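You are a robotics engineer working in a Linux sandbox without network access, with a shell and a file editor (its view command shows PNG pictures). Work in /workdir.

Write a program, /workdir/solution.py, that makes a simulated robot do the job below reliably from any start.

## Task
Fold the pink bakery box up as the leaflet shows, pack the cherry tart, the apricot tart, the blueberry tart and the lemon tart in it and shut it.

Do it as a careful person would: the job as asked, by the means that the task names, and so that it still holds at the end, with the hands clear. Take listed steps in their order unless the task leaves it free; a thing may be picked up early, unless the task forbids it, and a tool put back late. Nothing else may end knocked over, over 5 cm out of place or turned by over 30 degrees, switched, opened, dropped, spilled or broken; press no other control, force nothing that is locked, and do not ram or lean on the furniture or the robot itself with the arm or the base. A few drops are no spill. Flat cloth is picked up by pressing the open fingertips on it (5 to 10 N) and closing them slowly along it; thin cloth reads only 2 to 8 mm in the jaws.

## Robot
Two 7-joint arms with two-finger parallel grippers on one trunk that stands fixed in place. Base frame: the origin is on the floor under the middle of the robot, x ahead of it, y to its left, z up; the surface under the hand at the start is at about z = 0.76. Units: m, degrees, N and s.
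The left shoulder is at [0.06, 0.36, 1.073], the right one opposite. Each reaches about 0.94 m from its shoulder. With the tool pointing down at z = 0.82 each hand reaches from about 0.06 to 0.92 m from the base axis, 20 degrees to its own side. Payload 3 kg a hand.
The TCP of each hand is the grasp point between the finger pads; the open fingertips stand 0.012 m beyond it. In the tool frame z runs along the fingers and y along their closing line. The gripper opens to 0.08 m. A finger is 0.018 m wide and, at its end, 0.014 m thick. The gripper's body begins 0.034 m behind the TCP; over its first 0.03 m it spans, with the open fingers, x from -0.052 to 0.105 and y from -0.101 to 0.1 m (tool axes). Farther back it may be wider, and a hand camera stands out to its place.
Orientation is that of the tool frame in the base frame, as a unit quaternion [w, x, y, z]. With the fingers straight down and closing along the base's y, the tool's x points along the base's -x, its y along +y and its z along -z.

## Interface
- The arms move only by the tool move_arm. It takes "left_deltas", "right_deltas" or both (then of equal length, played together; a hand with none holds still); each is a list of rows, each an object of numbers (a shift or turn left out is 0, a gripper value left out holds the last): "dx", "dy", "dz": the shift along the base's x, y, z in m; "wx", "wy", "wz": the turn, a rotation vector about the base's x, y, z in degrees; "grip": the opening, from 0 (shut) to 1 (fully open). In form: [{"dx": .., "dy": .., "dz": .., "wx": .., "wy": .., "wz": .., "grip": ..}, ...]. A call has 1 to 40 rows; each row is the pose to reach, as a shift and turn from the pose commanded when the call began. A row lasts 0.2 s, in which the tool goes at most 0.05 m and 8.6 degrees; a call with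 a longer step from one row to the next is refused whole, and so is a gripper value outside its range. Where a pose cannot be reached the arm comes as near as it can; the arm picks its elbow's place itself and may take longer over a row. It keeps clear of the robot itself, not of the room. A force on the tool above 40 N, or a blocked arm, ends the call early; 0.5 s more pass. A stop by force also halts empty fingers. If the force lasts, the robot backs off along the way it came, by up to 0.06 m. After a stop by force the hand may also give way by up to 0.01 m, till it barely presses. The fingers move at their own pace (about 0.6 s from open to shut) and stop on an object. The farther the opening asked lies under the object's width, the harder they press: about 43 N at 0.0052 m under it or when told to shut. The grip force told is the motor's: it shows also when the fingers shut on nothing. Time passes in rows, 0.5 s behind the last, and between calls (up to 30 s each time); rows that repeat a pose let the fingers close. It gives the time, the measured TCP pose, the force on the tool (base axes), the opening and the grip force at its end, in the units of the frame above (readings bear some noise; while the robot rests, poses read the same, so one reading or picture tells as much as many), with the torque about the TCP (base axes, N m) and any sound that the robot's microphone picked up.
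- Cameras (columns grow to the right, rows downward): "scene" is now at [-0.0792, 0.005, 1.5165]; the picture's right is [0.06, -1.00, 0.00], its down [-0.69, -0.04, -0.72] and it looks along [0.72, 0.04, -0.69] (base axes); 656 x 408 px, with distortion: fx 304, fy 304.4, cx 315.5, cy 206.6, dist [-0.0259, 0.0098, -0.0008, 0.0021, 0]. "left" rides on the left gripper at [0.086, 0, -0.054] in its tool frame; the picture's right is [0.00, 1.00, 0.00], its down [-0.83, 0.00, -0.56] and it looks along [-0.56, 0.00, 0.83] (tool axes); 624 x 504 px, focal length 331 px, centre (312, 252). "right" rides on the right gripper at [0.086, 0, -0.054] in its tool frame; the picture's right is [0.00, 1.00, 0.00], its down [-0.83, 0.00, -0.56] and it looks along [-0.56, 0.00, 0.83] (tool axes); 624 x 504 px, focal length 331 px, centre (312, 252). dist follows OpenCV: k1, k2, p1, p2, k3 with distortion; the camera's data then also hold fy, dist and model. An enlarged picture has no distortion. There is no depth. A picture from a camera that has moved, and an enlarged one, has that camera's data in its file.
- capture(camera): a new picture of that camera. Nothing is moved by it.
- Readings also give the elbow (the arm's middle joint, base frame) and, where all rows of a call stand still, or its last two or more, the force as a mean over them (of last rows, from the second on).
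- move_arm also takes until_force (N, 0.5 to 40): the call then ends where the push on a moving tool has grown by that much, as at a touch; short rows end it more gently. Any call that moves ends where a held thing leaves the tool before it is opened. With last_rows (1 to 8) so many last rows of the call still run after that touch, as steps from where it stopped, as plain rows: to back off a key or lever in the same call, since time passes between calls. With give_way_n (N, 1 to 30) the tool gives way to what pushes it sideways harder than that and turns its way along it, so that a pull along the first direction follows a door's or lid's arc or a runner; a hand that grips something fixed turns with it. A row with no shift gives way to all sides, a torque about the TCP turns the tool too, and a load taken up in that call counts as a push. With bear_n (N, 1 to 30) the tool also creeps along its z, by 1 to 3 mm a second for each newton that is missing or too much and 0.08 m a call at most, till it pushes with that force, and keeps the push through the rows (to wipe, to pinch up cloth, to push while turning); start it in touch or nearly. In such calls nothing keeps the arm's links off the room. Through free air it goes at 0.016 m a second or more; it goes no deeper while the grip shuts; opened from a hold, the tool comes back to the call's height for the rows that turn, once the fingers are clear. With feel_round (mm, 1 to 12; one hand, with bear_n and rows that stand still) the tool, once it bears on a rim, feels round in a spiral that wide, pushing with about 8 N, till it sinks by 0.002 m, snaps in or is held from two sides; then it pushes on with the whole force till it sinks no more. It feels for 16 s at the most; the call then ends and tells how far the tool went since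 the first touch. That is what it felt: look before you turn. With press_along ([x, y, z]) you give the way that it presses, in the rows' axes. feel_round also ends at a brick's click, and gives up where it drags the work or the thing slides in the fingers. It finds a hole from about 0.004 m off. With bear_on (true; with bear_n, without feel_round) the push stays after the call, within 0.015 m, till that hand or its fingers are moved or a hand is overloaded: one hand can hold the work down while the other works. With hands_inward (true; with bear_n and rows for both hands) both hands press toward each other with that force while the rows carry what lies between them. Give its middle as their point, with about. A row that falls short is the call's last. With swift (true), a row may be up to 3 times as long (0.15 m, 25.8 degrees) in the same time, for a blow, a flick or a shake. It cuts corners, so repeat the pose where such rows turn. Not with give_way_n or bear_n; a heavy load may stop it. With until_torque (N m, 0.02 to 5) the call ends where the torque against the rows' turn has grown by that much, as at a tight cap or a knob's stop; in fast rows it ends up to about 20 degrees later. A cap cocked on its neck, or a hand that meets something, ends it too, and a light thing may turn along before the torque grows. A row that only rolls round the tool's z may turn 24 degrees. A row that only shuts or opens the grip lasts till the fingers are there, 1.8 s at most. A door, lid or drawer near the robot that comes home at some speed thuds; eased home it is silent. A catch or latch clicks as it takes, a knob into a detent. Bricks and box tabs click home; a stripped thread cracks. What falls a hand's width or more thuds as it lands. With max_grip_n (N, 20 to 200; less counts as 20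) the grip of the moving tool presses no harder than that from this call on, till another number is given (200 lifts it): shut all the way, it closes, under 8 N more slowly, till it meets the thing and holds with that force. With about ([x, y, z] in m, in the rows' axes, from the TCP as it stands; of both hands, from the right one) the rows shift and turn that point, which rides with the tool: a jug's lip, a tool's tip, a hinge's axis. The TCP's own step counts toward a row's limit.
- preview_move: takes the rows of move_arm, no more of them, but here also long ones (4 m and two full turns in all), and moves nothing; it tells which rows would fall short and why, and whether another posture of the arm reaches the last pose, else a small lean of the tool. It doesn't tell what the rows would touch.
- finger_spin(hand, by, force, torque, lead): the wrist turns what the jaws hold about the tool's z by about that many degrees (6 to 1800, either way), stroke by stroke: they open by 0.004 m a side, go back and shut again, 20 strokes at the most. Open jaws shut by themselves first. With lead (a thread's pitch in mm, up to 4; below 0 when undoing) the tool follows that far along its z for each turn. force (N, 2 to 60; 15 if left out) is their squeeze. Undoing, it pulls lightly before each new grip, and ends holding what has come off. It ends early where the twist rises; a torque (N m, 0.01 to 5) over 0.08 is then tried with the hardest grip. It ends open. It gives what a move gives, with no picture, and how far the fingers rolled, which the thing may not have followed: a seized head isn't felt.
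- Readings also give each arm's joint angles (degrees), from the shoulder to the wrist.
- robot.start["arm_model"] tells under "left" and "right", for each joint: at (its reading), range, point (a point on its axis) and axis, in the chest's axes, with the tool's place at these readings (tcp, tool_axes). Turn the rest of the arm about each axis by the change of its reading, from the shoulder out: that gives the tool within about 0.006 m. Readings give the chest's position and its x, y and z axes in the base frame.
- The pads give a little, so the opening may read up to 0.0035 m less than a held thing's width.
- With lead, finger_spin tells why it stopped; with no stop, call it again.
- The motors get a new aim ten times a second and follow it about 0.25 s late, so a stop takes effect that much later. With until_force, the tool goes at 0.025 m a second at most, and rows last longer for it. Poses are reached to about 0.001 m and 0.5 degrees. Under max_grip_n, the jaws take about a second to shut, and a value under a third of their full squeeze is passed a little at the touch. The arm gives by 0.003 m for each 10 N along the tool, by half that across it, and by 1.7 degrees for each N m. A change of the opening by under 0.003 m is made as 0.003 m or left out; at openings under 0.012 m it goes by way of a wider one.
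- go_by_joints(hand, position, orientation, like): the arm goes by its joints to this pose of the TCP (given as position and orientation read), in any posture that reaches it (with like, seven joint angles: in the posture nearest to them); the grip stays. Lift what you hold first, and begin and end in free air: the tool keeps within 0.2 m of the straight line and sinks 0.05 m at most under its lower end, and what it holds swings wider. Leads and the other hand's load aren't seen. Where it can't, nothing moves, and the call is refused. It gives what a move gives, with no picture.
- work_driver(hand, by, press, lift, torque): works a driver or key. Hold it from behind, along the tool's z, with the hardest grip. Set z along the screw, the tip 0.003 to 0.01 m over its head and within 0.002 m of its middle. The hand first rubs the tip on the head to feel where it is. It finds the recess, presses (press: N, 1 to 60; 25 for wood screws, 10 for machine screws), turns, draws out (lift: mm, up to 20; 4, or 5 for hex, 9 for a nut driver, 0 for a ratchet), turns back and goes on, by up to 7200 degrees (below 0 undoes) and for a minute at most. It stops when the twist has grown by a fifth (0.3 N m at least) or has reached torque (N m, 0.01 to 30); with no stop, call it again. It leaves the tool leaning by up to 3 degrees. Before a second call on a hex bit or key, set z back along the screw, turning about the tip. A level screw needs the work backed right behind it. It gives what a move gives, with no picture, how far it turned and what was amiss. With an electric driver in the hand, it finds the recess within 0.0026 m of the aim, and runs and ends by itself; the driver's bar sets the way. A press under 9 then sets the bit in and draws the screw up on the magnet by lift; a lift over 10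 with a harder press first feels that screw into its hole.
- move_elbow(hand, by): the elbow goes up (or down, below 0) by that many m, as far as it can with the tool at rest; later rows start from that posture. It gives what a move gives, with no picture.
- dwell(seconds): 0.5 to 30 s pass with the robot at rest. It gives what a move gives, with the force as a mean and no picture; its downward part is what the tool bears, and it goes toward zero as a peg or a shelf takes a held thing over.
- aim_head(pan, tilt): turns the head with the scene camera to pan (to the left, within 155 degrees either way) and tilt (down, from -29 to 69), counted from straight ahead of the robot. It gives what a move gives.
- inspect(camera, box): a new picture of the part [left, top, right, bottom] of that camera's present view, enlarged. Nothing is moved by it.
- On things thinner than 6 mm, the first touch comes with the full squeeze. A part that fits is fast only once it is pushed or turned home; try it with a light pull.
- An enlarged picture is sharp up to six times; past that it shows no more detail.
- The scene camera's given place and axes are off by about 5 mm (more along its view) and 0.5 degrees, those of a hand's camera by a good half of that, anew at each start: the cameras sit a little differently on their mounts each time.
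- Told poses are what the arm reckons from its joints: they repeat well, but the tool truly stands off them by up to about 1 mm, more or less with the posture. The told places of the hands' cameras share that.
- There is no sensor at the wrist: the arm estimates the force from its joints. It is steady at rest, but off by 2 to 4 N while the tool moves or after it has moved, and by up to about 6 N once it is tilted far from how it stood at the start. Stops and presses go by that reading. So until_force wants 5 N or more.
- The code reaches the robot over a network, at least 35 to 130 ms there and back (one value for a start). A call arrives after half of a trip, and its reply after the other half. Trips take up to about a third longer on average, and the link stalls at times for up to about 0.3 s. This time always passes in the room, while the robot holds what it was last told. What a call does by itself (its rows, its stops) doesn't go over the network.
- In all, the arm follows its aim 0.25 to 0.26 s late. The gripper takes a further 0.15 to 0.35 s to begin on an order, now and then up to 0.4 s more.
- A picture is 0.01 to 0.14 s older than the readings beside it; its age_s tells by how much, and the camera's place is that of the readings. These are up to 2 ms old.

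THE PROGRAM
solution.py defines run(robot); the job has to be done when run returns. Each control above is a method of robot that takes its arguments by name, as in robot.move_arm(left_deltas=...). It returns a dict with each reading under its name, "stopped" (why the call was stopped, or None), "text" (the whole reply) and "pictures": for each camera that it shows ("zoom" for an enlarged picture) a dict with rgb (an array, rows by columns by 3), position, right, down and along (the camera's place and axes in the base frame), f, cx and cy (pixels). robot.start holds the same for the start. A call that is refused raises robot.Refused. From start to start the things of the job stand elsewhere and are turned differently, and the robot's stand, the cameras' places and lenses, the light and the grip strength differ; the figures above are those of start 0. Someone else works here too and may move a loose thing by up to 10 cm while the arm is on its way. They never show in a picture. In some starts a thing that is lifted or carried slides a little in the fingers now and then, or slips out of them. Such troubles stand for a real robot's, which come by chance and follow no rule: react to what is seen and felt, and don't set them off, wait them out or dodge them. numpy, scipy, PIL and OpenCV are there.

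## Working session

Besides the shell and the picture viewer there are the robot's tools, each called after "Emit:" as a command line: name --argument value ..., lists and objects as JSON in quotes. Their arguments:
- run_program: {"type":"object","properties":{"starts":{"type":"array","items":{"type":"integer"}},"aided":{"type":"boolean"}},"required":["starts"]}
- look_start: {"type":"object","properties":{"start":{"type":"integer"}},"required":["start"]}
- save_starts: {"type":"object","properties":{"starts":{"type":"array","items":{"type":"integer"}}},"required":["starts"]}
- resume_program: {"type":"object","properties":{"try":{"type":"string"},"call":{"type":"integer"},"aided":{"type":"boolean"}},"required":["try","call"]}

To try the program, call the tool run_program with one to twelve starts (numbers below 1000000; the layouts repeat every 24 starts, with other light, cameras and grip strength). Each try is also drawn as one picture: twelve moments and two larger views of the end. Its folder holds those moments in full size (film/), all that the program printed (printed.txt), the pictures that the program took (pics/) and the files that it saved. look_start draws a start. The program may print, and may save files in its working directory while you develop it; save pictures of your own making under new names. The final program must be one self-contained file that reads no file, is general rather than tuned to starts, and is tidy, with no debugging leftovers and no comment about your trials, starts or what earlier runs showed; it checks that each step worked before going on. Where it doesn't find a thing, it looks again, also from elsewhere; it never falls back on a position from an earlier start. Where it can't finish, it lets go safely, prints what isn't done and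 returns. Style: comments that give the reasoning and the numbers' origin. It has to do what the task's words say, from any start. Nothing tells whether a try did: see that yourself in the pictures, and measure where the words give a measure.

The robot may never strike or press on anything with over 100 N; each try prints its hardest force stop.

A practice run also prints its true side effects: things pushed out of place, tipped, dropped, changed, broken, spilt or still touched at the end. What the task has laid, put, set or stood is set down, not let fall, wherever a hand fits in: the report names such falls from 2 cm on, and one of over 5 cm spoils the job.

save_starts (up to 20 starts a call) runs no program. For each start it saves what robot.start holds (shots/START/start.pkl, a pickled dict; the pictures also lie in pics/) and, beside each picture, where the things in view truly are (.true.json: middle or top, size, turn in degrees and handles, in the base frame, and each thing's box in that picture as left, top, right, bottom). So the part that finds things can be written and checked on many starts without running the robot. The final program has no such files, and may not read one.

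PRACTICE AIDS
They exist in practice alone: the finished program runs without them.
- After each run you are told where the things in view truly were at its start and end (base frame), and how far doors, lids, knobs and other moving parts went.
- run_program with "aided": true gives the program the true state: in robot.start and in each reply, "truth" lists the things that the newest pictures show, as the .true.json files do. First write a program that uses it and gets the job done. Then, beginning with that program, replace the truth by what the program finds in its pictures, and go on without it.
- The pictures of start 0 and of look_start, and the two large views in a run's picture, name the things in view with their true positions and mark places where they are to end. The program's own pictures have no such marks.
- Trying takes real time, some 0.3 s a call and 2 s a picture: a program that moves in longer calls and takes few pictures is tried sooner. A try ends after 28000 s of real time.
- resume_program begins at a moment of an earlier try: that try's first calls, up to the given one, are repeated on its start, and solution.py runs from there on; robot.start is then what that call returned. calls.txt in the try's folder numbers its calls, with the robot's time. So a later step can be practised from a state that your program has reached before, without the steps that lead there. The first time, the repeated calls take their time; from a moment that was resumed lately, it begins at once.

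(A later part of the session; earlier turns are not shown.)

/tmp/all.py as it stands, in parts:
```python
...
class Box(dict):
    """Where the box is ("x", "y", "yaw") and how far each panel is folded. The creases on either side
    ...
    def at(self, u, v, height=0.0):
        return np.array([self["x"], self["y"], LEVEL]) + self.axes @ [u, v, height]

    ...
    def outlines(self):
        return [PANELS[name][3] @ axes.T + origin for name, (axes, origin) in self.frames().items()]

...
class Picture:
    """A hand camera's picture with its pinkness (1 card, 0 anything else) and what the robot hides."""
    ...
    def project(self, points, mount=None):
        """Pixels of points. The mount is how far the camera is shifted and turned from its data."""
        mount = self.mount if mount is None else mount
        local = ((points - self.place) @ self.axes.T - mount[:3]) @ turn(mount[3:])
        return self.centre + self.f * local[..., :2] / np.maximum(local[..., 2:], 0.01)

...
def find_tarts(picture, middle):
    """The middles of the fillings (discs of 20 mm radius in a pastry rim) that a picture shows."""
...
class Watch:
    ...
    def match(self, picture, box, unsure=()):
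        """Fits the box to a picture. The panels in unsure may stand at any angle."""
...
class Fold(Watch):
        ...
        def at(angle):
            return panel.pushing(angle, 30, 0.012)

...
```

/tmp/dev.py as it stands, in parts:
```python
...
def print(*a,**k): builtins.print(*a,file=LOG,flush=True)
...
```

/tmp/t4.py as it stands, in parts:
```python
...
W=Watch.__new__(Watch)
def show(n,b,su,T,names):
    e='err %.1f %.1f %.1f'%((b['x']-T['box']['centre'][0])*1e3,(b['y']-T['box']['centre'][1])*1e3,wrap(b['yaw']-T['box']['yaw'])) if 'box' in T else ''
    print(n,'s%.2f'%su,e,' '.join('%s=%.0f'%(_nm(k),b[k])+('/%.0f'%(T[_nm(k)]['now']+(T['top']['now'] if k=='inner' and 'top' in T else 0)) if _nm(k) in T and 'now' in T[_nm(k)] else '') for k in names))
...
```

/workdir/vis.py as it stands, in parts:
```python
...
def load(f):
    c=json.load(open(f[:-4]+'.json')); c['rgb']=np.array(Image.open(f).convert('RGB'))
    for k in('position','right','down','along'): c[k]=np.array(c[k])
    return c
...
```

```bash
cd /workdir; cat > /tmp/t5.py <<'E'
exec(open('/tmp/t4.py').read().split("if __name__")[0])
from PIL import Image
def draw(p,box):
    im=p.rgb.copy(); im[p.open<.5]//=2
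    for o in box.outlines(): cv2.polylines(im,[np.round(p.project(o)*16).astype(np.int32)],True,(0,255,0),1,cv2.LINE_AA,shift=4)
    return im
ims=[]
for a in sys.argv[2:]:
    n,*un=a.split(',')
    d=pickle.load(open(f'/workdir/runs/{sys.argv[1]}/v{int(n):04d}.pkl','rb')); p=Picture(d['shot'],d['mount'],d['parts']); b0=Box(d['box'])
    b,su=W.match(p,b0,un); show(n,b,su,d['truth'],['back','lid','flap']); print('   moved',((b.at(0,0)-b0.at(0,0))*1e3).round(1),list(find_tarts(p,p.place))); ims.append(draw(p,b))
ims+=[ims[0]*0]*(-len(ims)%3)
Image.fromarray(np.vstack([np.hstack(ims[i:i+3]) for i in range(0,len(ims),3)])).save('/tmp/m.png')
E
ls runs/058_start0/v0[345]*.pkl | sed 's/.*v0//; s/.pkl//' | tr '\n' ' '; python3 /tmp/t5.py 058_start0 382,back 392 413 467 474 510,back
```

```text
300 304 310 335 345 355 361 370 382 385 387 392 395 404 406 408 413 420 422 424 429 436 438 440 442 444 446 451 458 460 462 468 475 478 484 510 382 s0.90 err 1.2 1.9 0.6 back=36 lid=11/5 flap=68/71
   moved [0.  2.1 0. ] []
392 s0.29 err 0.5 -2.2 0.4 back=37/41 lid=11/5 flap=68
   moved [-0.7 -4.1  0. ] []
413 s0.72 err 1.1 -1.9 0.8 back=37/41 lid=10 flap=68
   moved [-0.2 -2.2  0. ] []Traceback (most recent call last):
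  File "/tmp/t5.py", line 10, in <module>
    d=pickle.load(open(f'/workdir/runs/{sys.argv[1]}/v{int(n):04d}.pkl','rb')); p=Picture(d['shot'],d['mount'],d['parts']); b0=Box(d['box'])
                  ~~~~^^^^^^^^^^^^^^^^^^^^^^^^^^^^^^^^^^^^^^^^^^^^^^^^^^^^^^^
FileNotFoundError: [Errno 2] No such file or directory: '/workdir/runs/058_start0/v0467.pkl'
```

View /tmp/m.png

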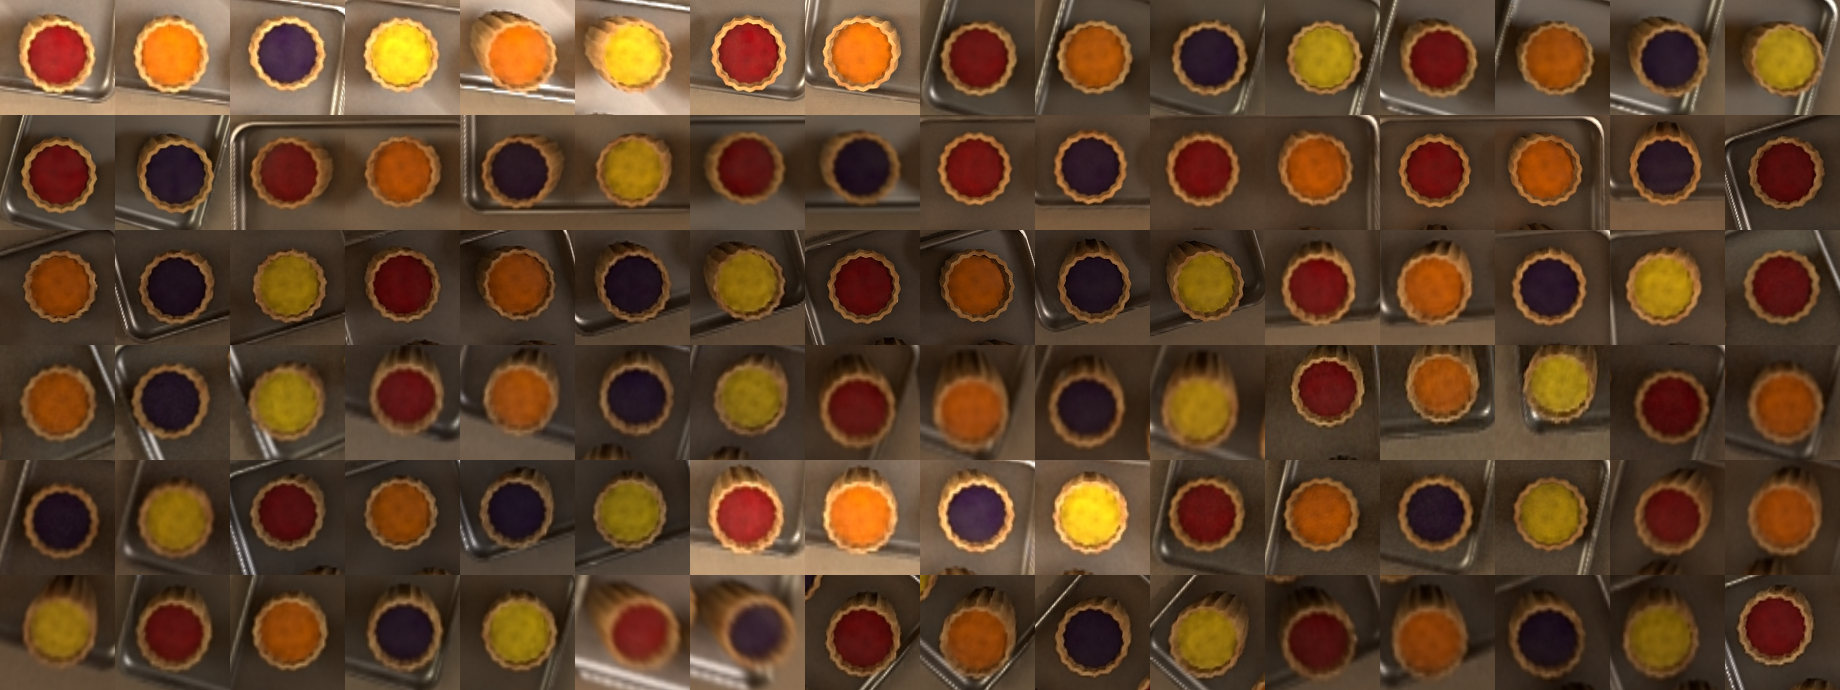

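```bash
cd /workdir && ls && wc -l src/*.py && cat src/p1_arms.py
```

```text
bld.sh
dv.py
ex
feas.py
kin.py
lay.py
lib.py
lib0.py
mk.sh
mock.py
mont.py
pics
pr.sh
prim.py
runs
shots
solution.py
src
start0
sub.py
t.py
vis.py
xp.py
  204 src/p1_arms.py
  293 src/p2_eyes.py
  155 src/p3_watch.py
  471 src/p4_fold.py
  287 src/p5_pack.py
 1410 total
"""Fold the pink bakery box, pack the four tarts in it and shut it.

Card springs back by about 40 % of a fold, so every panel is bent well past its place while
the other hand pins the blank. The box is followed by fitting a hinged model of it to the
pink outline in the hand cameras' pictures. Units: m, degrees, N.
"""
import itertools
import re

import cv2
import numpy as np
from scipy.spatial.transform import Rotation

X, Y, Z = np.eye(3)
DOWN = np.diag([-1.0, 1.0, -1.0])   # fingers down, closing along y, camera toward the robot
HANDS = ("left", "right")
OTHER = {"left": "right", "right": "left"}

# The gripper, from the robot's description.
TIP = 0.012        # the fingertips stand this far beyond the TCP
FINGER = 0.0135    # thickness of a fingertip along the closing line
FULL = 0.08        # widest opening
CAMERA = np.array([0.086, 0.0, -0.054])


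class Snag(Exception):
    """A step did not go as planned; it may be tried again after a new look."""


class GiveUp(Exception):
    """The job cannot be finished."""


def sin(degrees):
    return np.sin(np.radians(degrees))


def cos(degrees):
    return np.cos(np.radians(degrees))


def wrap(degrees, middle=0.0):
    """The same direction within 180 degrees of middle."""
    return (degrees - middle + 180) % 360 - 180 + middle


def turn(vector):
    """Matrix of a rotation vector in degrees."""
    return Rotation.from_rotvec(np.radians(vector)).as_matrix()


def turn_vector(matrix):
    return np.degrees(Rotation.from_matrix(matrix).as_rotvec())


def upright(yaw):
    """Fingers straight down, turned by yaw from DOWN."""
    return turn(Z * yaw) @ DOWN


class Arms:
    """Absolute waypoints on top of move_arm's relative rows."""

    def __init__(self, robot):
        self.robot = robot
        self.reply = robot.start
        chest = np.array(robot.start["chest position"])
        self.shoulder = {hand: chest + robot.start["arm_model"][hand]["point"][1] for hand in HANDS}
        self.aim = {hand: self.pose(hand) for hand in HANDS}
        self.pressing = dict.fromkeys(HANDS, 0.0)
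        self.clicks = 0

    def pose(self, hand):
        w, x, y, z = self.reply[hand + "_orientation"]
        return np.array(self.reply[hand + "_position"]), Rotation.from_quat([x, y, z, w]).as_matrix()

    def opening(self, hand):
        return self.reply[hand + "_opening"]

    def slack(self, hand, place, axes):
        """Reach to spare at a pose. By the arm model the wrist lies 0.21 m behind the TCP and
        0.088 m beside the tool's axis, and gets 0.72 m from the shoulder at the most."""
        away = place - 0.21 * axes[:, 2] - self.shoulder[hand]
        along = away @ axes[:, 2]
        return 0.71 - np.hypot(along, np.sqrt((away ** 2).sum(-1) - along ** 2) - 0.088)

    def yaw_range(self, hand, place):
        """Yaws that the last joint allows here, with 15 degrees to spare at each end."""
        away = place - self.shoulder[hand]
        low, high = (-106, 196) if hand == "right" else (-196, 106)
        return np.degrees(np.arctan2(away[1], away[0])) + np.array([low, high])

    def lean_and_yaw(self, hand, place, axes):
        """Splits an orientation, so that turns can be led the way round that the wrist allows."""
        side = np.cross(-Z, axes[:, 2])
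        lean = side * np.degrees(np.arccos(min(1.0, -axes[2, 2]))) / max(np.linalg.norm(side), 1e-9)
        flat = turn(lean).T @ axes @ DOWN
        yaw = np.degrees(np.arctan2(flat[1, 0], flat[0, 0]))
        return np.append(lean, wrap(yaw, self.yaw_range(hand, place).mean()))

    def rows(self, hand, way, step):
        """Waypoints (place, axes[, opening]) cut into rows of at most step and 8 degrees."""
        place, axes = self.aim[hand]
        angles = self.lean_and_yaw(hand, place, axes)
        rows = []
        for goal, goal_axes, *opening in way:
            goal_angles = self.lean_and_yaw(hand, goal, goal_axes)
            change = goal_angles - angles
            sweep = np.linalg.norm(change[:3]) + abs(change[3])
            count = int(max(np.linalg.norm(goal - place) / step, sweep / 8.2) - 1e-6) + 1
            for part in np.arange(1, count + 1) / count:
                now = angles + change * part
                rows.append((place + (goal - place) * part, turn(now[:3]) @ upright(now[3]), opening))
            place, angles = goal, goal_angles
        return rows

    def play(self, rows, loaded=False, **options):
        """Plays rows, given per hand. True if until_force ended them; other stops are snags."""
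        while any(rows.values()):
            deltas = {hand: [] for hand in rows}
            for hand in rows:
                place, axes = self.aim[hand]
                for goal, goal_axes, opening in rows[hand][:40]:
                    spin = turn_vector(goal_axes @ axes.T)
                    if np.linalg.norm(spin) > 170:
                        break
                    row = dict(zip(("dx", "dy", "dz", "wx", "wy", "wz"), [*(goal - place), *spin]))
                    row.update({"grip": np.clip(width / FULL, 0, 1) for width in opening})
                    deltas[hand].append({key: float(value) for key, value in row.items()})
            done = min(map(len, deltas.values()))
            self.reply = self.robot.move_arm(
                **{hand + "_deltas": deltas[hand][:done] for hand in rows}, **options)
            text, stopped = self.reply["text"], self.reply["stopped"]
            self.clicks += sum(line.count("click") for line in text.splitlines() if line.startswith("heard"))
            # After a stop, a press or a pose out of reach the robot's aim is no longer the last row.
            lost = stopped or "bear_n" in options or "out of reach" in text
            for hand in rows:
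                self.aim[hand] = self.pose(hand) if lost else rows[hand][done - 1][:2]
            if stopped and "as much as was asked" in stopped:
                return True
            if stopped and "left the tool" in stopped and not loaded:
                # Card that slides off a pushing finger is reported like a lost load: go on.
                done = int(re.search(r"row (\d+)", stopped).group(1))
            elif stopped:
                raise Snag(stopped.split(";")[0])
            rows = {hand: rows[hand][done:] for hand in rows}
        return False

    def move(self, hand, way, step=0.045, **options):
        return self.play({hand: self.rows(hand, way, step)}, **options)

    def fly(self, hand, way, step=0.045):
        """A move that ends in free air, where the reading is the best knowledge of the aim."""
        self.move(hand, way, step)
        self.aim[hand] = self.pose(hand)

    def shift(self, hand, by, *opening, **options):
        place, axes = self.aim[hand]
        return self.move(hand, [(place + by, axes, *opening)], **options)

    def grip(self, hand, opening, **options):
        self.move(hand, [(*self.aim[hand], opening)] * 2, **options)
        return self.opening(hand)

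    def feel(self, hand, by, force=6):
        """Creeps until a touch. Stops act 0.25 s late, so 1.5 mm rows overrun by only 2 mm."""
        return self.shift(hand, by, step=0.0015, until_force=force)

    def enter(self, hand, place, axes):
        """Goes slowly to a pose among the card walls, where nothing should be touched."""
        if self.move(hand, [(place, axes)], step=0.005, until_force=10):
            raise Snag("the %s hand met something on its way in" % hand)
        self.aim[hand] = self.pose(hand)

    def bear(self, hand, force):
        """Presses down and keeps pressing while the other hand works."""
        self.shift(hand, -0.002 * Z, bear_n=force, bear_on=True, press_along=[0, 0, -1])
        self.pressing[hand] = force

    def release(self, hand, opening):
        """Opens the jaws. The arm gives 0.3 mm a newton, so a pressing hand backs off by that much
        meanwhile, or it would drop onto the work."""
        force, self.pressing[hand] = self.pressing[hand], 0.0
        place, axes = self.aim[hand]
        self.move(hand, [(place + Z * 0.0004 * force, axes, opening)] * 2, max_grip_n=200)

    def rise(self, hand, by, *opening):
        """Up and off the work; slowly at first, as a pressing hand is aimed 10 mm too deep."""
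        place, axes = self.aim[hand]
        first = min(by, 0.018)
        rows = self.rows(hand, [(place + Z * first, axes, *opening)], 0.006)
        self.play({hand: rows + [(place + Z * height, axes, opening) for height in
                                 np.linspace(first, by, int((by - first) / 0.03) + 2)[1:]]})
        self.aim[hand] = self.pose(hand)

    def view(self, hand, spot, yaw=0.0, lean=14.0):
        """Brings a hand's camera to spot, or as near as it reaches. The camera looks 34 degrees
        off the fingers; leaning the hand turns it toward straight down."""
        axes = turn(Z * yaw) @ turn(Y * lean) @ DOWN
        place = spot - axes @ CAMERA
        while self.slack(hand, place, axes) < 0.005:
            away = (place - self.shoulder[hand]) * [1, 1, 0]
            place = place - 0.005 * away / np.linalg.norm(away)
        self.fly(hand, [(place, axes, 0.0)])
```

```bash
cd /workdir && cat src/p4_fold.py
```

```text
def tool(box, yaw, lean=0.0):
    """A hand's orientation at the box. At yaw 90 or -90 it closes along u, with its camera
    toward the front or the lid; with lean above 0 its fingers point toward the front."""
    return box.axes @ turn(-X * lean) @ upright(yaw)


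def tip_ways(lean):
    """For a hand with this lean, in (v, height): along the fingers, and square to them upward."""
    return np.array([-sin(lean), -cos(lean)]), np.sign(lean) * np.array([-cos(lean), sin(lean)])


class Flat:
    """A panel that lies on the table and is folded by the back of an upright finger."""

    def __init__(self, box, u, v, out, length, axes):
        self.crease, self.out, self.length, self.axes = box.at(u, v), box.axes @ out, length, axes

    def outside(self, gap=0.0):
        """The pose with the fingertip on the table, 8 mm off the panel's edge."""
        return self.crease + self.out * (self.length + 0.008 + FINGER + gap / 2) + Z * (TIP + TABLE - LEVEL), self.axes

    def pushing(self, angle, first, depth):
        """The pose that keeps the panel at angle. Up to 90 degrees its edge rests against the
        finger, depth above the tip at the first angle and 9 mm at the last; then the tip's
        corner bears on its back."""
        along = cos(angle) * self.out + sin(angle) * Z
        back = sin(angle) * self.out - cos(angle) * Z
        if angle <= 90:
            tip = self.length * along - Z * np.interp(angle, [first, 90], [depth, 0.009])
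        else:
            tip = (self.length - 0.009) * along
        return self.crease + tip + CARD / 2 * back + FINGER * self.out + TIP * Z, self.axes


class Fold(Watch):
    """The steps of the leaflet. The box lies with its lid to the left, so that the left hand
    can pin it there while the right one folds."""

    def pin_pose(self, spot, axes):
        lean = np.degrees(np.arccos(-axes[2, 2]))
        # A leaning fingertip touches with its edge, 9 mm off its middle.
        return spot + Z * (CARD / 2 + TIP * cos(lean) + 0.009 * sin(lean)) - axes[:, 2] * [TIP, TIP, 0], axes

    def touch_down(self, hand, place, axes, opening):
        """Lowers a hand till it touches what should be at place."""
        self.travel(hand, place + Z * 0.06, axes, opening)
        self.arms.enter(hand, place + Z * 0.008, axes)
        if not self.arms.feel(hand, -Z * 0.015):
            raise Snag("the %s hand found no card to press on" % hand)

    def pin(self, hand, spot, axes, opening=FULL):
        """Pins flat card under both fingertips. 25 N hold against a crease and stay well under the
        robot's 40 N stop."""
        self.touch_down(hand, *self.pin_pose(spot, axes), opening)
        self.arms.bear(hand, 25)

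    def pinch(self, hand, place, axes, opening, aside=np.zeros(3), thickness=CARD, **options):
        """Takes upright card between the jaws, coming down from aside where it may lean that way."""
        self.travel(hand, place + aside + Z * 0.05, axes, opening)
        self.arms.enter(hand, place + aside, axes)
        self.arms.move(hand, [(place + aside * part, axes, opening * part) for part in (0.75, 0.5, 0.25, 0, 0)],
                       **options)
        if not 0.4 * thickness < self.arms.opening(hand) < 2 * thickness:
            raise Snag("the %s hand did not get hold of the card" % hand)

    def let_go(self, hand):
        """Frees a hand from whatever it pins or holds."""
        if self.arms.aim[hand][0][2] < self.roof() - 0.01:
            self.arms.release(hand, max(0.032, self.arms.opening(hand)))
            self.clear(hand)

    def touch_edge(self, hand, panel, gap=0.0):
        """Sets a fingertip down outside a panel and brings it up to the edge.
        Gives how far that lies from where it was seen."""
        arms = self.arms
        start, _ = panel.outside(gap)
        arms.fly(hand, [(start + Z * above, panel.axes, gap) for above in (0.03, 0.016, 0.008)])
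        arms.move(hand, [(start - Z * 0.0014, panel.axes)], until_force=5)
        arms.feel(hand, -panel.out * 0.016)
        # Rubbing on the table can pass for the touch, so the finger pushes on till it gets no farther.
        for _ in range(5):
            before = arms.pose(hand)[0]
            arms.shift(hand, Z * 0.0001, bear_n=10, press_along=list(-panel.out))
            off = (arms.pose(hand)[0] - start) @ panel.out + 0.008
            if off < -0.008:
                break
            if (before - arms.pose(hand)[0]) @ panel.out < 0.0015:
                return off
        raise Snag("the panel's edge was not felt")

    def pry(self, hand, panel, rises, gap=0.0):
        """Gets a panel off the table: the finger presses on its edge with 10 N and takes it up by
        friction. The edge creeps down the finger meanwhile, so it is done in two strokes."""
        arms = self.arms
        self.travel(hand, panel.outside(gap)[0] + Z * 0.05, panel.axes, gap)
        for stroke, rise in enumerate(rises):
            if stroke:
                arms.shift(hand, panel.out * 0.012, step=0.006)
                arms.aim[hand] = arms.pose(hand)
            off = self.touch_edge(hand, panel, gap)
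            if not stroke:
                felt = panel.crease + panel.out * (off + gap / 2)
            arms.shift(hand, Z * rise, step=0.001, bear_n=10, press_along=list(-panel.out))
        panel.crease = felt
        tip = arms.pose(hand)[0] - TIP * Z - felt
        angle = np.degrees(np.arccos(np.clip((tip @ panel.out - FINGER + 0.0005) / panel.length, -1, 1)))
        if not 20 < angle < 66:
            raise Snag("the panel slid off the finger")
        depth = panel.length * sin(angle) - 0.001 - tip[2]
        arms.move(hand, [panel.pushing(to, angle, depth) for to in np.linspace(angle + 4, 70, 5)])
        place = arms.aim[hand][0]
        arms.fly(hand, [(place + panel.out * 0.02 + Z * 0.005, panel.axes), (place + panel.out * 0.025 + Z * 0.05, panel.axes)])

    def crease(self, hand, panel, top, seconds, back):
        """Bends a lifted panel to top and waits, since the card's set grows for some seconds."""
        def at(angle):
            return panel.pushing(angle, 30, 0.012)

        start = at(30)[0] + panel.out * 0.012
        self.travel(hand, start + Z * 0.06, panel.axes, 0.0)
        self.arms.enter(hand, start, panel.axes)
        self.arms.move(hand, [*map(at, range(30, top, 8)), *[at(top)] * (2 + 5 * seconds)])
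        self.arms.move(hand, [*map(at, range(top, back, -12)), at(back)])
        self.arms.fly(hand, [at(min(back, 65)), (at(min(back, 65))[0] + panel.out * 0.01 + Z * 0.05, panel.axes)])

    # Placing the box

    def margins(self, box, shifts, left=(), right=(), supported=(), clear=()):
        """For each shift of the box, the least margin by which the poses left and right are in reach,
        the points in supported over the table, and the card and the points in clear off the tray."""
        margins = [self.arms.slack(hand, place + shifts, axes) + 0.004
                   for hand, poses in zip(HANDS, (left, right)) for place, axes, *_ in poses]
        supported = [*supported, box.at(0, 0) - 0.045 * X, box.at(0, BALANCE) - 0.05 * X]
        margins += [point[0] + shifts[:, 0] - self.edge for point in supported]
        margins += [self.tray_gap(point + shifts) for point in (*clear, *np.vstack(box.outlines()), *box.rim()[0][::6])]
        return np.minimum(np.min(margins, 0), 0.02)

    def better_place(self, needs, yaws):
        """Where the box should go, at one of these yaws (the first for choice), for the needs of the
        next step. None if it will do where it is."""
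        shifts = np.pad(np.mgrid[-0.2:0.2:81j, -0.3:0.45:151j].reshape(2, -1).T, ((0, 0), (0, 1)))
        options = []
        for yaw in yaws:
            box = self.box.but({"yaw": yaw})
            margins = self.margins(box, shifts, **needs(box))
            merits = margins - 0.02 * np.linalg.norm(shifts, axis=1) - 0.0008 * abs(yaw - yaws[0])
            merits -= 0.15 * np.maximum(0, -0.35 - box["y"] - shifts[:, 1])   # things stand at the table's right end
            options.append((merits.max(), margins[merits.argmax()], box.shifted(shifts[merits.argmax()])))
        _, margin, box = max(options, key=lambda option: option[0])
        here = self.margins(self.box, np.zeros((1, 3)), **needs(self.box))[0]
        return None if abs(wrap(self.box["yaw"] - box["yaw"])) < 7 and here > min(0.003, margin - 0.004) else box

    def drag(self, goal):
        """Moves the flat blank under a fingertip, which it follows by about 92 %, without turning."""
        self.touch_down("right", *self.pin_pose(self.box.at(0, 0.02), upright(0)), 0.0)
        self.arms.shift("right", -Z * 0.004)
        self.arms.shift("right", (goal.at(0, 0) - self.box.at(0, 0)) / 0.92, step=0.01)
        self.box = goal

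    def station(self, yaw, needs):
        """Brings the box to about that yaw, at a place that suits the next step."""
        for _ in range(5):
            goal = self.better_place(needs, [yaw, yaw + 5, yaw + 10])
            if goal is None:
                return
            self.carry(goal)
            self.look(v=0.05)
        raise Snag("the box did not come to its place")

    def carry(self, goal):
        """Slides the box toward goal by a wall, turning it as far as the wrist allows. It turns about
        its centre of mass, and the lid sweeps over the table."""
        arms, box = self.arms, self.box
        wanted = wrap(goal["yaw"], -90) - wrap(box["yaw"], -90)
        if box["inner"] > 160:
            place, yaws, thickness = box.at(0, -0.073, 0.038), (0, 180), 0.01
        else:
            place, yaws, thickness = box.at(-SIDE * np.sign(cos(box["yaw"])), 0.03, 0.038), (-90, 90), CARD
        low, high = arms.yaw_range("right", box.at(0, 0))
        yaws = sorted((wrap(box["yaw"] + yaw, (low + high) / 2) for yaw in yaws), key=abs)
        by, yaw = max(((np.clip(wanted, low - yaw, high - yaw), yaw) for yaw in yaws if low < yaw < high),
                      key=lambda choice: abs(choice[0]))
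        start, end = box.at(0, BALANCE), goal.at(0, BALANCE)
        stops = [(start + (end - start) * part, by * part) for part in np.linspace(0, 1, 6)[1:]]
        if abs(wanted) > 40:
            # Both ends of the blank reach 0.27 m from there; the leaflet stands 0.37 m from the edge.
            pivot = np.array([self.edge + 0.075, start[1], LEVEL])
            while self.tray_gap(pivot) < 0.285:
                pivot[1] -= 0.005
            stops = [(pivot, angle) for angle in np.linspace(0, by, int(abs(by) / 8) + 2)]
            stops += [(end, by)] * bool(by == wanted)
        self.pinch("right", place, upright(yaw), 0.05, thickness=thickness, max_grip_n=25)
        try:
            arms.move("right", [(middle + turn(Z * angle) @ (place - start) + Z * 0.0005, upright(yaw + angle))
                                for middle, angle in stops], step=0.02, loaded=True)
        finally:
            now, axes = arms.pose("right")
            angle = arms.lean_and_yaw("right", now, axes)[3] - yaw
            x, y, _ = now + turn(Z * angle) @ (box.at(0, 0) - place)
            self.box = box.but({"x": x, "y": y, "yaw": wrap(box["yaw"] + angle)})
        self.let_go("right")

    # The sides

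    def base_pin(self, box):
        return box.at(0.008, 0.05), turn(Z * 20) @ tool(box, -90, 28)

    def end_pin(self, box):
        """On the panel beyond the base's left end, shifted so as to stay over the table."""
        return box.at(np.clip(0.0013 * box["yaw"], -0.03, 0.03), 0.17), tool(box, -90, 18)

    def side_panel(self, box, s, v):
        return Flat(box, s * SIDE, v, s * X, 0.051, tool(box, 90))

    def sides(self, below):
        """The sides that stand at less than below, with their names and where they are in facing()."""
        flip = 1 if abs(self.box["yaw"]) < 90 else -1
        return [(("side", s * flip), s) for s in (RIGHT, LEFT) if self.box["side", s * flip] < below]

    def side_needs(self, box):
        box = box.facing()
        end, axes = self.end_pin(box)
        return dict(left=[self.pin_pose(*self.base_pin(box)), self.pin_pose(end, axes)],
                    right=[self.side_panel(box, RIGHT, v).outside() for v in (-0.055, 0.03)],
                    supported=[end - 0.048 * X])

    def lift_sides(self):
        for _ in range(4):
            self.look()
            goal = self.better_place(self.side_needs, [self.box["yaw"]])
            if goal is None:
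                break
            self.drag(goal)
        # Pinned any farther from the crease, the base comes up instead of the side.
        self.pin("left", *self.base_pin(self.box.facing()))
        self.confirm()
        for name, s in self.sides(22):
            self.pry("right", self.side_panel(self.box.facing(), s, -0.055), (0.022, 0.030))
            self.box[name] = 33.0
            self.look(name)
        self.let_go("left")

    def crease_sides(self):
        self.pin("left", *self.end_pin(self.box.facing()))
        self.confirm()
        for name, s in self.sides(83)[::-1]:
            self.crease("right", self.side_panel(self.box.facing(), s, 0.03), 162, 10, 88)
            # The ears are bent back a little where they meet the table.
            self.box.update({name: 88.0, ("ear", name[1], FRONT): -20.0, ("ear", name[1], BACK): -20.0})
            self.look(name, ("ear", name[1], FRONT), ("ear", name[1], BACK))
        self.let_go("left")

    # The ears

    def wall_pose(self, box):
        return box.at(-SIDE, 0.044, 0.036), tool(box, -90, 30)

    def tray_needs(self, box):
        """For the ears and the front. The near wall will be pressed down, so it has to be over the table."""
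        return dict(left=[self.wall_pose(box)], supported=[box.at(-SIDE, 0.044), box.at(-0.04, 0.285)],
                    right=[(box.at(SIDE + 0.012, 0.12, 0.036), tool(box, -90))])

    def fold_ears(self):
        self.station(0, self.tray_needs)
        self.look()
        self.pin("left", self.box.at(0.01, 0.285), tool(self.box, -90, 16))
        self.confirm()
        # An ear that is short of square reaches over the end wall's panel and keeps it from rising.
        for ear in (("ear", RIGHT, FRONT), ("ear", LEFT, FRONT), ("ear", LEFT, BACK), ("ear", RIGHT, BACK)):
            if self.box[ear] < 77:
                self.fold_ear(ear, 155 if ear[2] == FRONT else 160)
                self.box[ear] = 86.0
                self.look(ear)
        self.let_go("left")

    def fold_ear(self, ear, top):
        """Pinches an ear from above, swings it round its upright crease to top and waits there."""
        box, (_, s, e) = self.box, ear

        def at(angle):
            swing = turn(Z * s * e * angle)
            return box.at(s * SIDE, e * EAR, 0.036) + swing @ box.axes @ Y * e * 0.047, swing @ tool(box, -90 * s * e)

        first = box[ear] if box[ear] > 20 else 0
        if first:
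            self.pinch("right", *at(first), 0.04)
        else:
            self.pinch("right", *at(0), 0.064, aside=box.axes @ X * s * 0.012)
        self.arms.move("right", [*map(at, np.linspace(first, top, 21)), *[at(top)] * 30, *map(at, np.linspace(top, 89, 10))])
        self.let_go("right")

    # The front wall

    def fold_front(self):
        self.station(0, self.tray_needs)
        self.look()
        self.pinch("left", *self.wall_pose(self.box), 0.064, aside=self.box.axes @ X * -0.012)
        self.arms.bear("left", 15)
        self.confirm()
        if self.box["front"] + self.box["inner"] < 12:
            self.pry_front()
            self.box["inner"] = 20.0
            self.look("front")
        if self.box["inner"] < 90:
            self.stand_front()
        self.tuck_front()
        self.latch_front()
        self.box.update(front=89.0, inner=180.0)
        self.let_go("right")
        self.look("front")
        self.let_go("left")

    def pry_front(self):
        """Lifts the inner wall's edge by 51 mm in one go. The finger leans over with the card, which
        keeps the push from buckling the chain of panels."""
        arms, box = self.arms, self.box
        panel = Flat(box, 0, -END - WALL, -Y, 0.056, tool(box, 0))
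        self.travel("right", panel.outside()[0] + Z * 0.05, panel.axes, 0.0)
        self.touch_edge("right", panel)

        def at(height):
            lean = turn(np.cross(panel.out, Z) * 25 * height / 0.051)
            inward = 0.075 - np.sqrt(0.075 ** 2 - height ** 2)
            return Z * height - panel.out * inward + lean @ (panel.out * FINGER + Z * TIP), lean @ panel.axes

        for low in (0.0, 0.017, 0.034):
            origin = arms.aim["right"][0] - at(low)[0]
            arms.move("right", [(origin + place, axes) for place, axes in map(at, low + np.linspace(0, 0.017, 13)[1:])],
                      bear_n=11, press_along=list(-panel.out))
        arms.shift("right", panel.out * 0.03, step=0.008)
        arms.fly("right", [(arms.pose("right")[0] + Z * 0.01, panel.axes)])

    def straddle(self, v, height, gap):
        """Open jaws across the front wall: the pad of the finger nearer the lid is at v, the tips at height."""
        return self.box.at(0, v - gap / 2, height + TIP), tool(self.box, 0), gap

    def stand_front(self):
        """One finger stands the front wall up by the inner wall's edge, then tips that over. The edge is
        taken up by friction until the inner wall is 42 degrees steep; from there it can be pushed."""
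        def at(front, inner):
            slope = front + inner
            along = np.array([-cos(slope), sin(slope)])
            tip = WALL * np.array([-cos(front), sin(front)]) + CARD / 2 * np.array([-sin(slope), -cos(slope)])
            tip += 0.056 * along - [0, 0.014] if slope < 90 else 0.042 * along
            return self.straddle(tip[0] - END - FINGER, max(tip[1], 0), np.interp(slope, [150, 180], [0.036, 0.05]))

        front, inner = max(0.0, self.box["front"] - 2), self.box["inner"]
        place, axes, gap = at(front, inner)
        panel = Flat(self.box, 0, 0, -Y, (self.box.at(0, 0) - place) @ self.box.axes @ Y - gap / 2 - FINGER, axes)
        self.travel("right", place + panel.out * 0.008 + Z * 0.06, axes, gap)
        off = np.zeros(3)
        if front + inner < 35:
            self.touch_edge("right", panel, gap)
            off = self.arms.pose("right")[0] - place
        else:
            self.arms.enter("right", place + panel.out * 0.012, axes)
        steep = max(inner, 42)
        way = [*(at(front, angle) for angle in np.arange(inner + 2, steep, 2)),
               *(at(angle, steep) for angle in np.arange(front, 90, 3)),
               *(at(90, angle) for angle in np.linspace(steep, 90, 11))]
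        self.arms.move("right", [(place + off * max(0, 1 - k / 25), *rest) for k, (place, *rest) in enumerate(way)])

    def tuck_front(self):
        """One finger pushes the inner wall down inside while the other keeps the front wall upright."""
        def at(angle):
            arm = np.interp(angle, [0, 60], [0.030, 0.038])
            v = -0.0697 + arm * cos(angle) + CARD / 2 * sin(angle)
            # The outer finger comes down wide of the wall's top before it closes in.
            return self.straddle(v, WALL - arm * sin(angle) + CARD / 2 * cos(angle),
                                 v + np.interp(angle, [20, 40], [0.092, 0.0785]))

        first = 0
        if self.box["inner"] >= 90:
            # It has been in and sprung out again. Wide jaws come down on both sides and stand it up.
            front, slope = self.box["front"], self.box["front"] + self.box["inner"]
            middle = -END - WALL * cos(front) - 0.028 * cos(slope)
            place, axes, _ = self.straddle(middle + FULL / 2, WALL * sin(front) - 0.012, FULL)
            self.travel("right", place + Z * 0.06, axes, FULL)
            self.arms.enter("right", place, axes)
            self.arms.move("right", [self.straddle(FULL - 0.0785, 0.041, FULL)], step=0.003)
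            self.arms.move("right", [self.straddle(v, 0.041, v + 0.0785) for v in np.linspace(0, -0.039, 10)])
            first = 24
        # The jaws lag behind the arm, so they are given time to catch up.
        for low, high in ((first, 21), (24, 41), (44, 61)):
            self.arms.move("right", [at(angle) for angle in range(low, high, 4)])
        self.arms.move("right", [self.straddle(v, height, v + 0.0785)
                                 for v, height in ((-0.055, 0.019), (-0.060, 0.019), (-0.065, 0.020))])

    def latch_front(self):
        """Squeezes the double wall shut and presses its tabs into their slots."""
        arms = self.arms
        axes = tool(self.box, 0)

        def squeeze(height, **options):
            place = self.box.at(0, -0.0785 + arms.opening("right") / 2, height)
            arms.move("right", [(place, axes, 0.0)], **options)

        def press(opening, rows, grip):
            arms.move("right", [(*arms.aim["right"], opening)] * rows, bear_n=25, press_along=[0, 0, -1], max_grip_n=grip)
            arms.pressing["right"] = 25

        # The tabs are 2 mm too long to pass over the base, so the hand rises till they do.
        for height in np.arange(0.032, 0.046, 0.0015):
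            squeeze(height, max_grip_n=45)
            if arms.opening("right") < 0.0115:
                break
        # Closed up, the two walls and the ears between them measure 10 mm.
        if not 0.007 < arms.opening("right") < 0.0115:
            raise Snag("the inner wall did not close up")
        squeeze(height - 0.003)
        # Under a light grip the outer pad slips while the inner one takes its wall down into the slots.
        # Then the jaws slide down till the palm presses the tabs home.
        clicks = arms.clicks
        for _ in range(2):
            press(0.0, 8, 20)
            press(0.013, 12, 200)
            if arms.clicks >= clicks + 2:
                break
            press(0.0, 8, 45)

    # The lid's wings and flap

    def flap_panel(self, box, u=0.0):
        return Flat(box, u, END + WALL + LID, Y, 0.042, tool(box, 0))

    def wing_panel(self, box, s):
        return Flat(box, s * WING, 0.192, s * X, 0.043, tool(box, 90))

    def lid_needs(self, box):
        """For the wings and the flap. The left hand's camera and outer finger come down near the tray."""
        return dict(left=[self.flap_panel(box, -0.02).pushing(125, 30, 0.012)],
                    right=[self.wing_panel(box, RIGHT).outside()], supported=[box.at(-0.04, 0.258)],
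                    clear=[box.at(0.02, 0.38), box.at(-0.02, 0.38)])

    def fold_wings(self):
        self.station(0, self.lid_needs)
        self.look(v=0.05)
        self.pin("left", self.box.at(0, 0.258), tool(self.box, -90, 30), 0.048)
        self.confirm(v=0.05)
        for s in (RIGHT, LEFT):
            if self.box["wing", s] < 87:
                panel = self.wing_panel(self.box, s)
                if self.box["wing", s] < 25:
                    self.pry("right", panel, (0.019, 0.026))
                self.crease("right", panel, 165, 5, 75)
                self.box["wing", s] = 93.0
                self.look(("wing", s), v=0.05)
        self.let_go("left")

    def side_grip(self, hand, s):
        """Holds the box down by a side wall, leaning away from the lid."""
        self.pinch(hand, self.box.at(s * SIDE, -0.038, 0.042), tool(self.box, 90, -30), 0.032)
        self.arms.bear(hand, 24)

    def fold_flap(self):
        """The flap is left at 70 degrees, so that it will press on the front wall and keep the lid shut."""
        if self.box["flap"] < 25:
            self.look(hand="left", v=0.36)
            # Any wider, the fingers would bend the near wing back.
            self.pin("right", self.box.at(0.02, 0.16), tool(self.box, 90, -6), 0.032)
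            self.confirm(hand="left", v=0.36)
            self.pry("left", self.flap_panel(self.box, -0.04), (0.019, 0.026), gap=0.04)
            self.box["flap"] = 33.0
            self.let_go("right")
        self.side_grip("right", RIGHT)
        self.confirm("flap", hand="left", v=0.25)
        self.crease("left", self.flap_panel(self.box, -0.02), 125, 5, 60)
        self.box["flap"] = 70.0
        self.let_go("right")
        self.look("flap", hand="left", v=0.25)
        self.park("left", 0.55)
```

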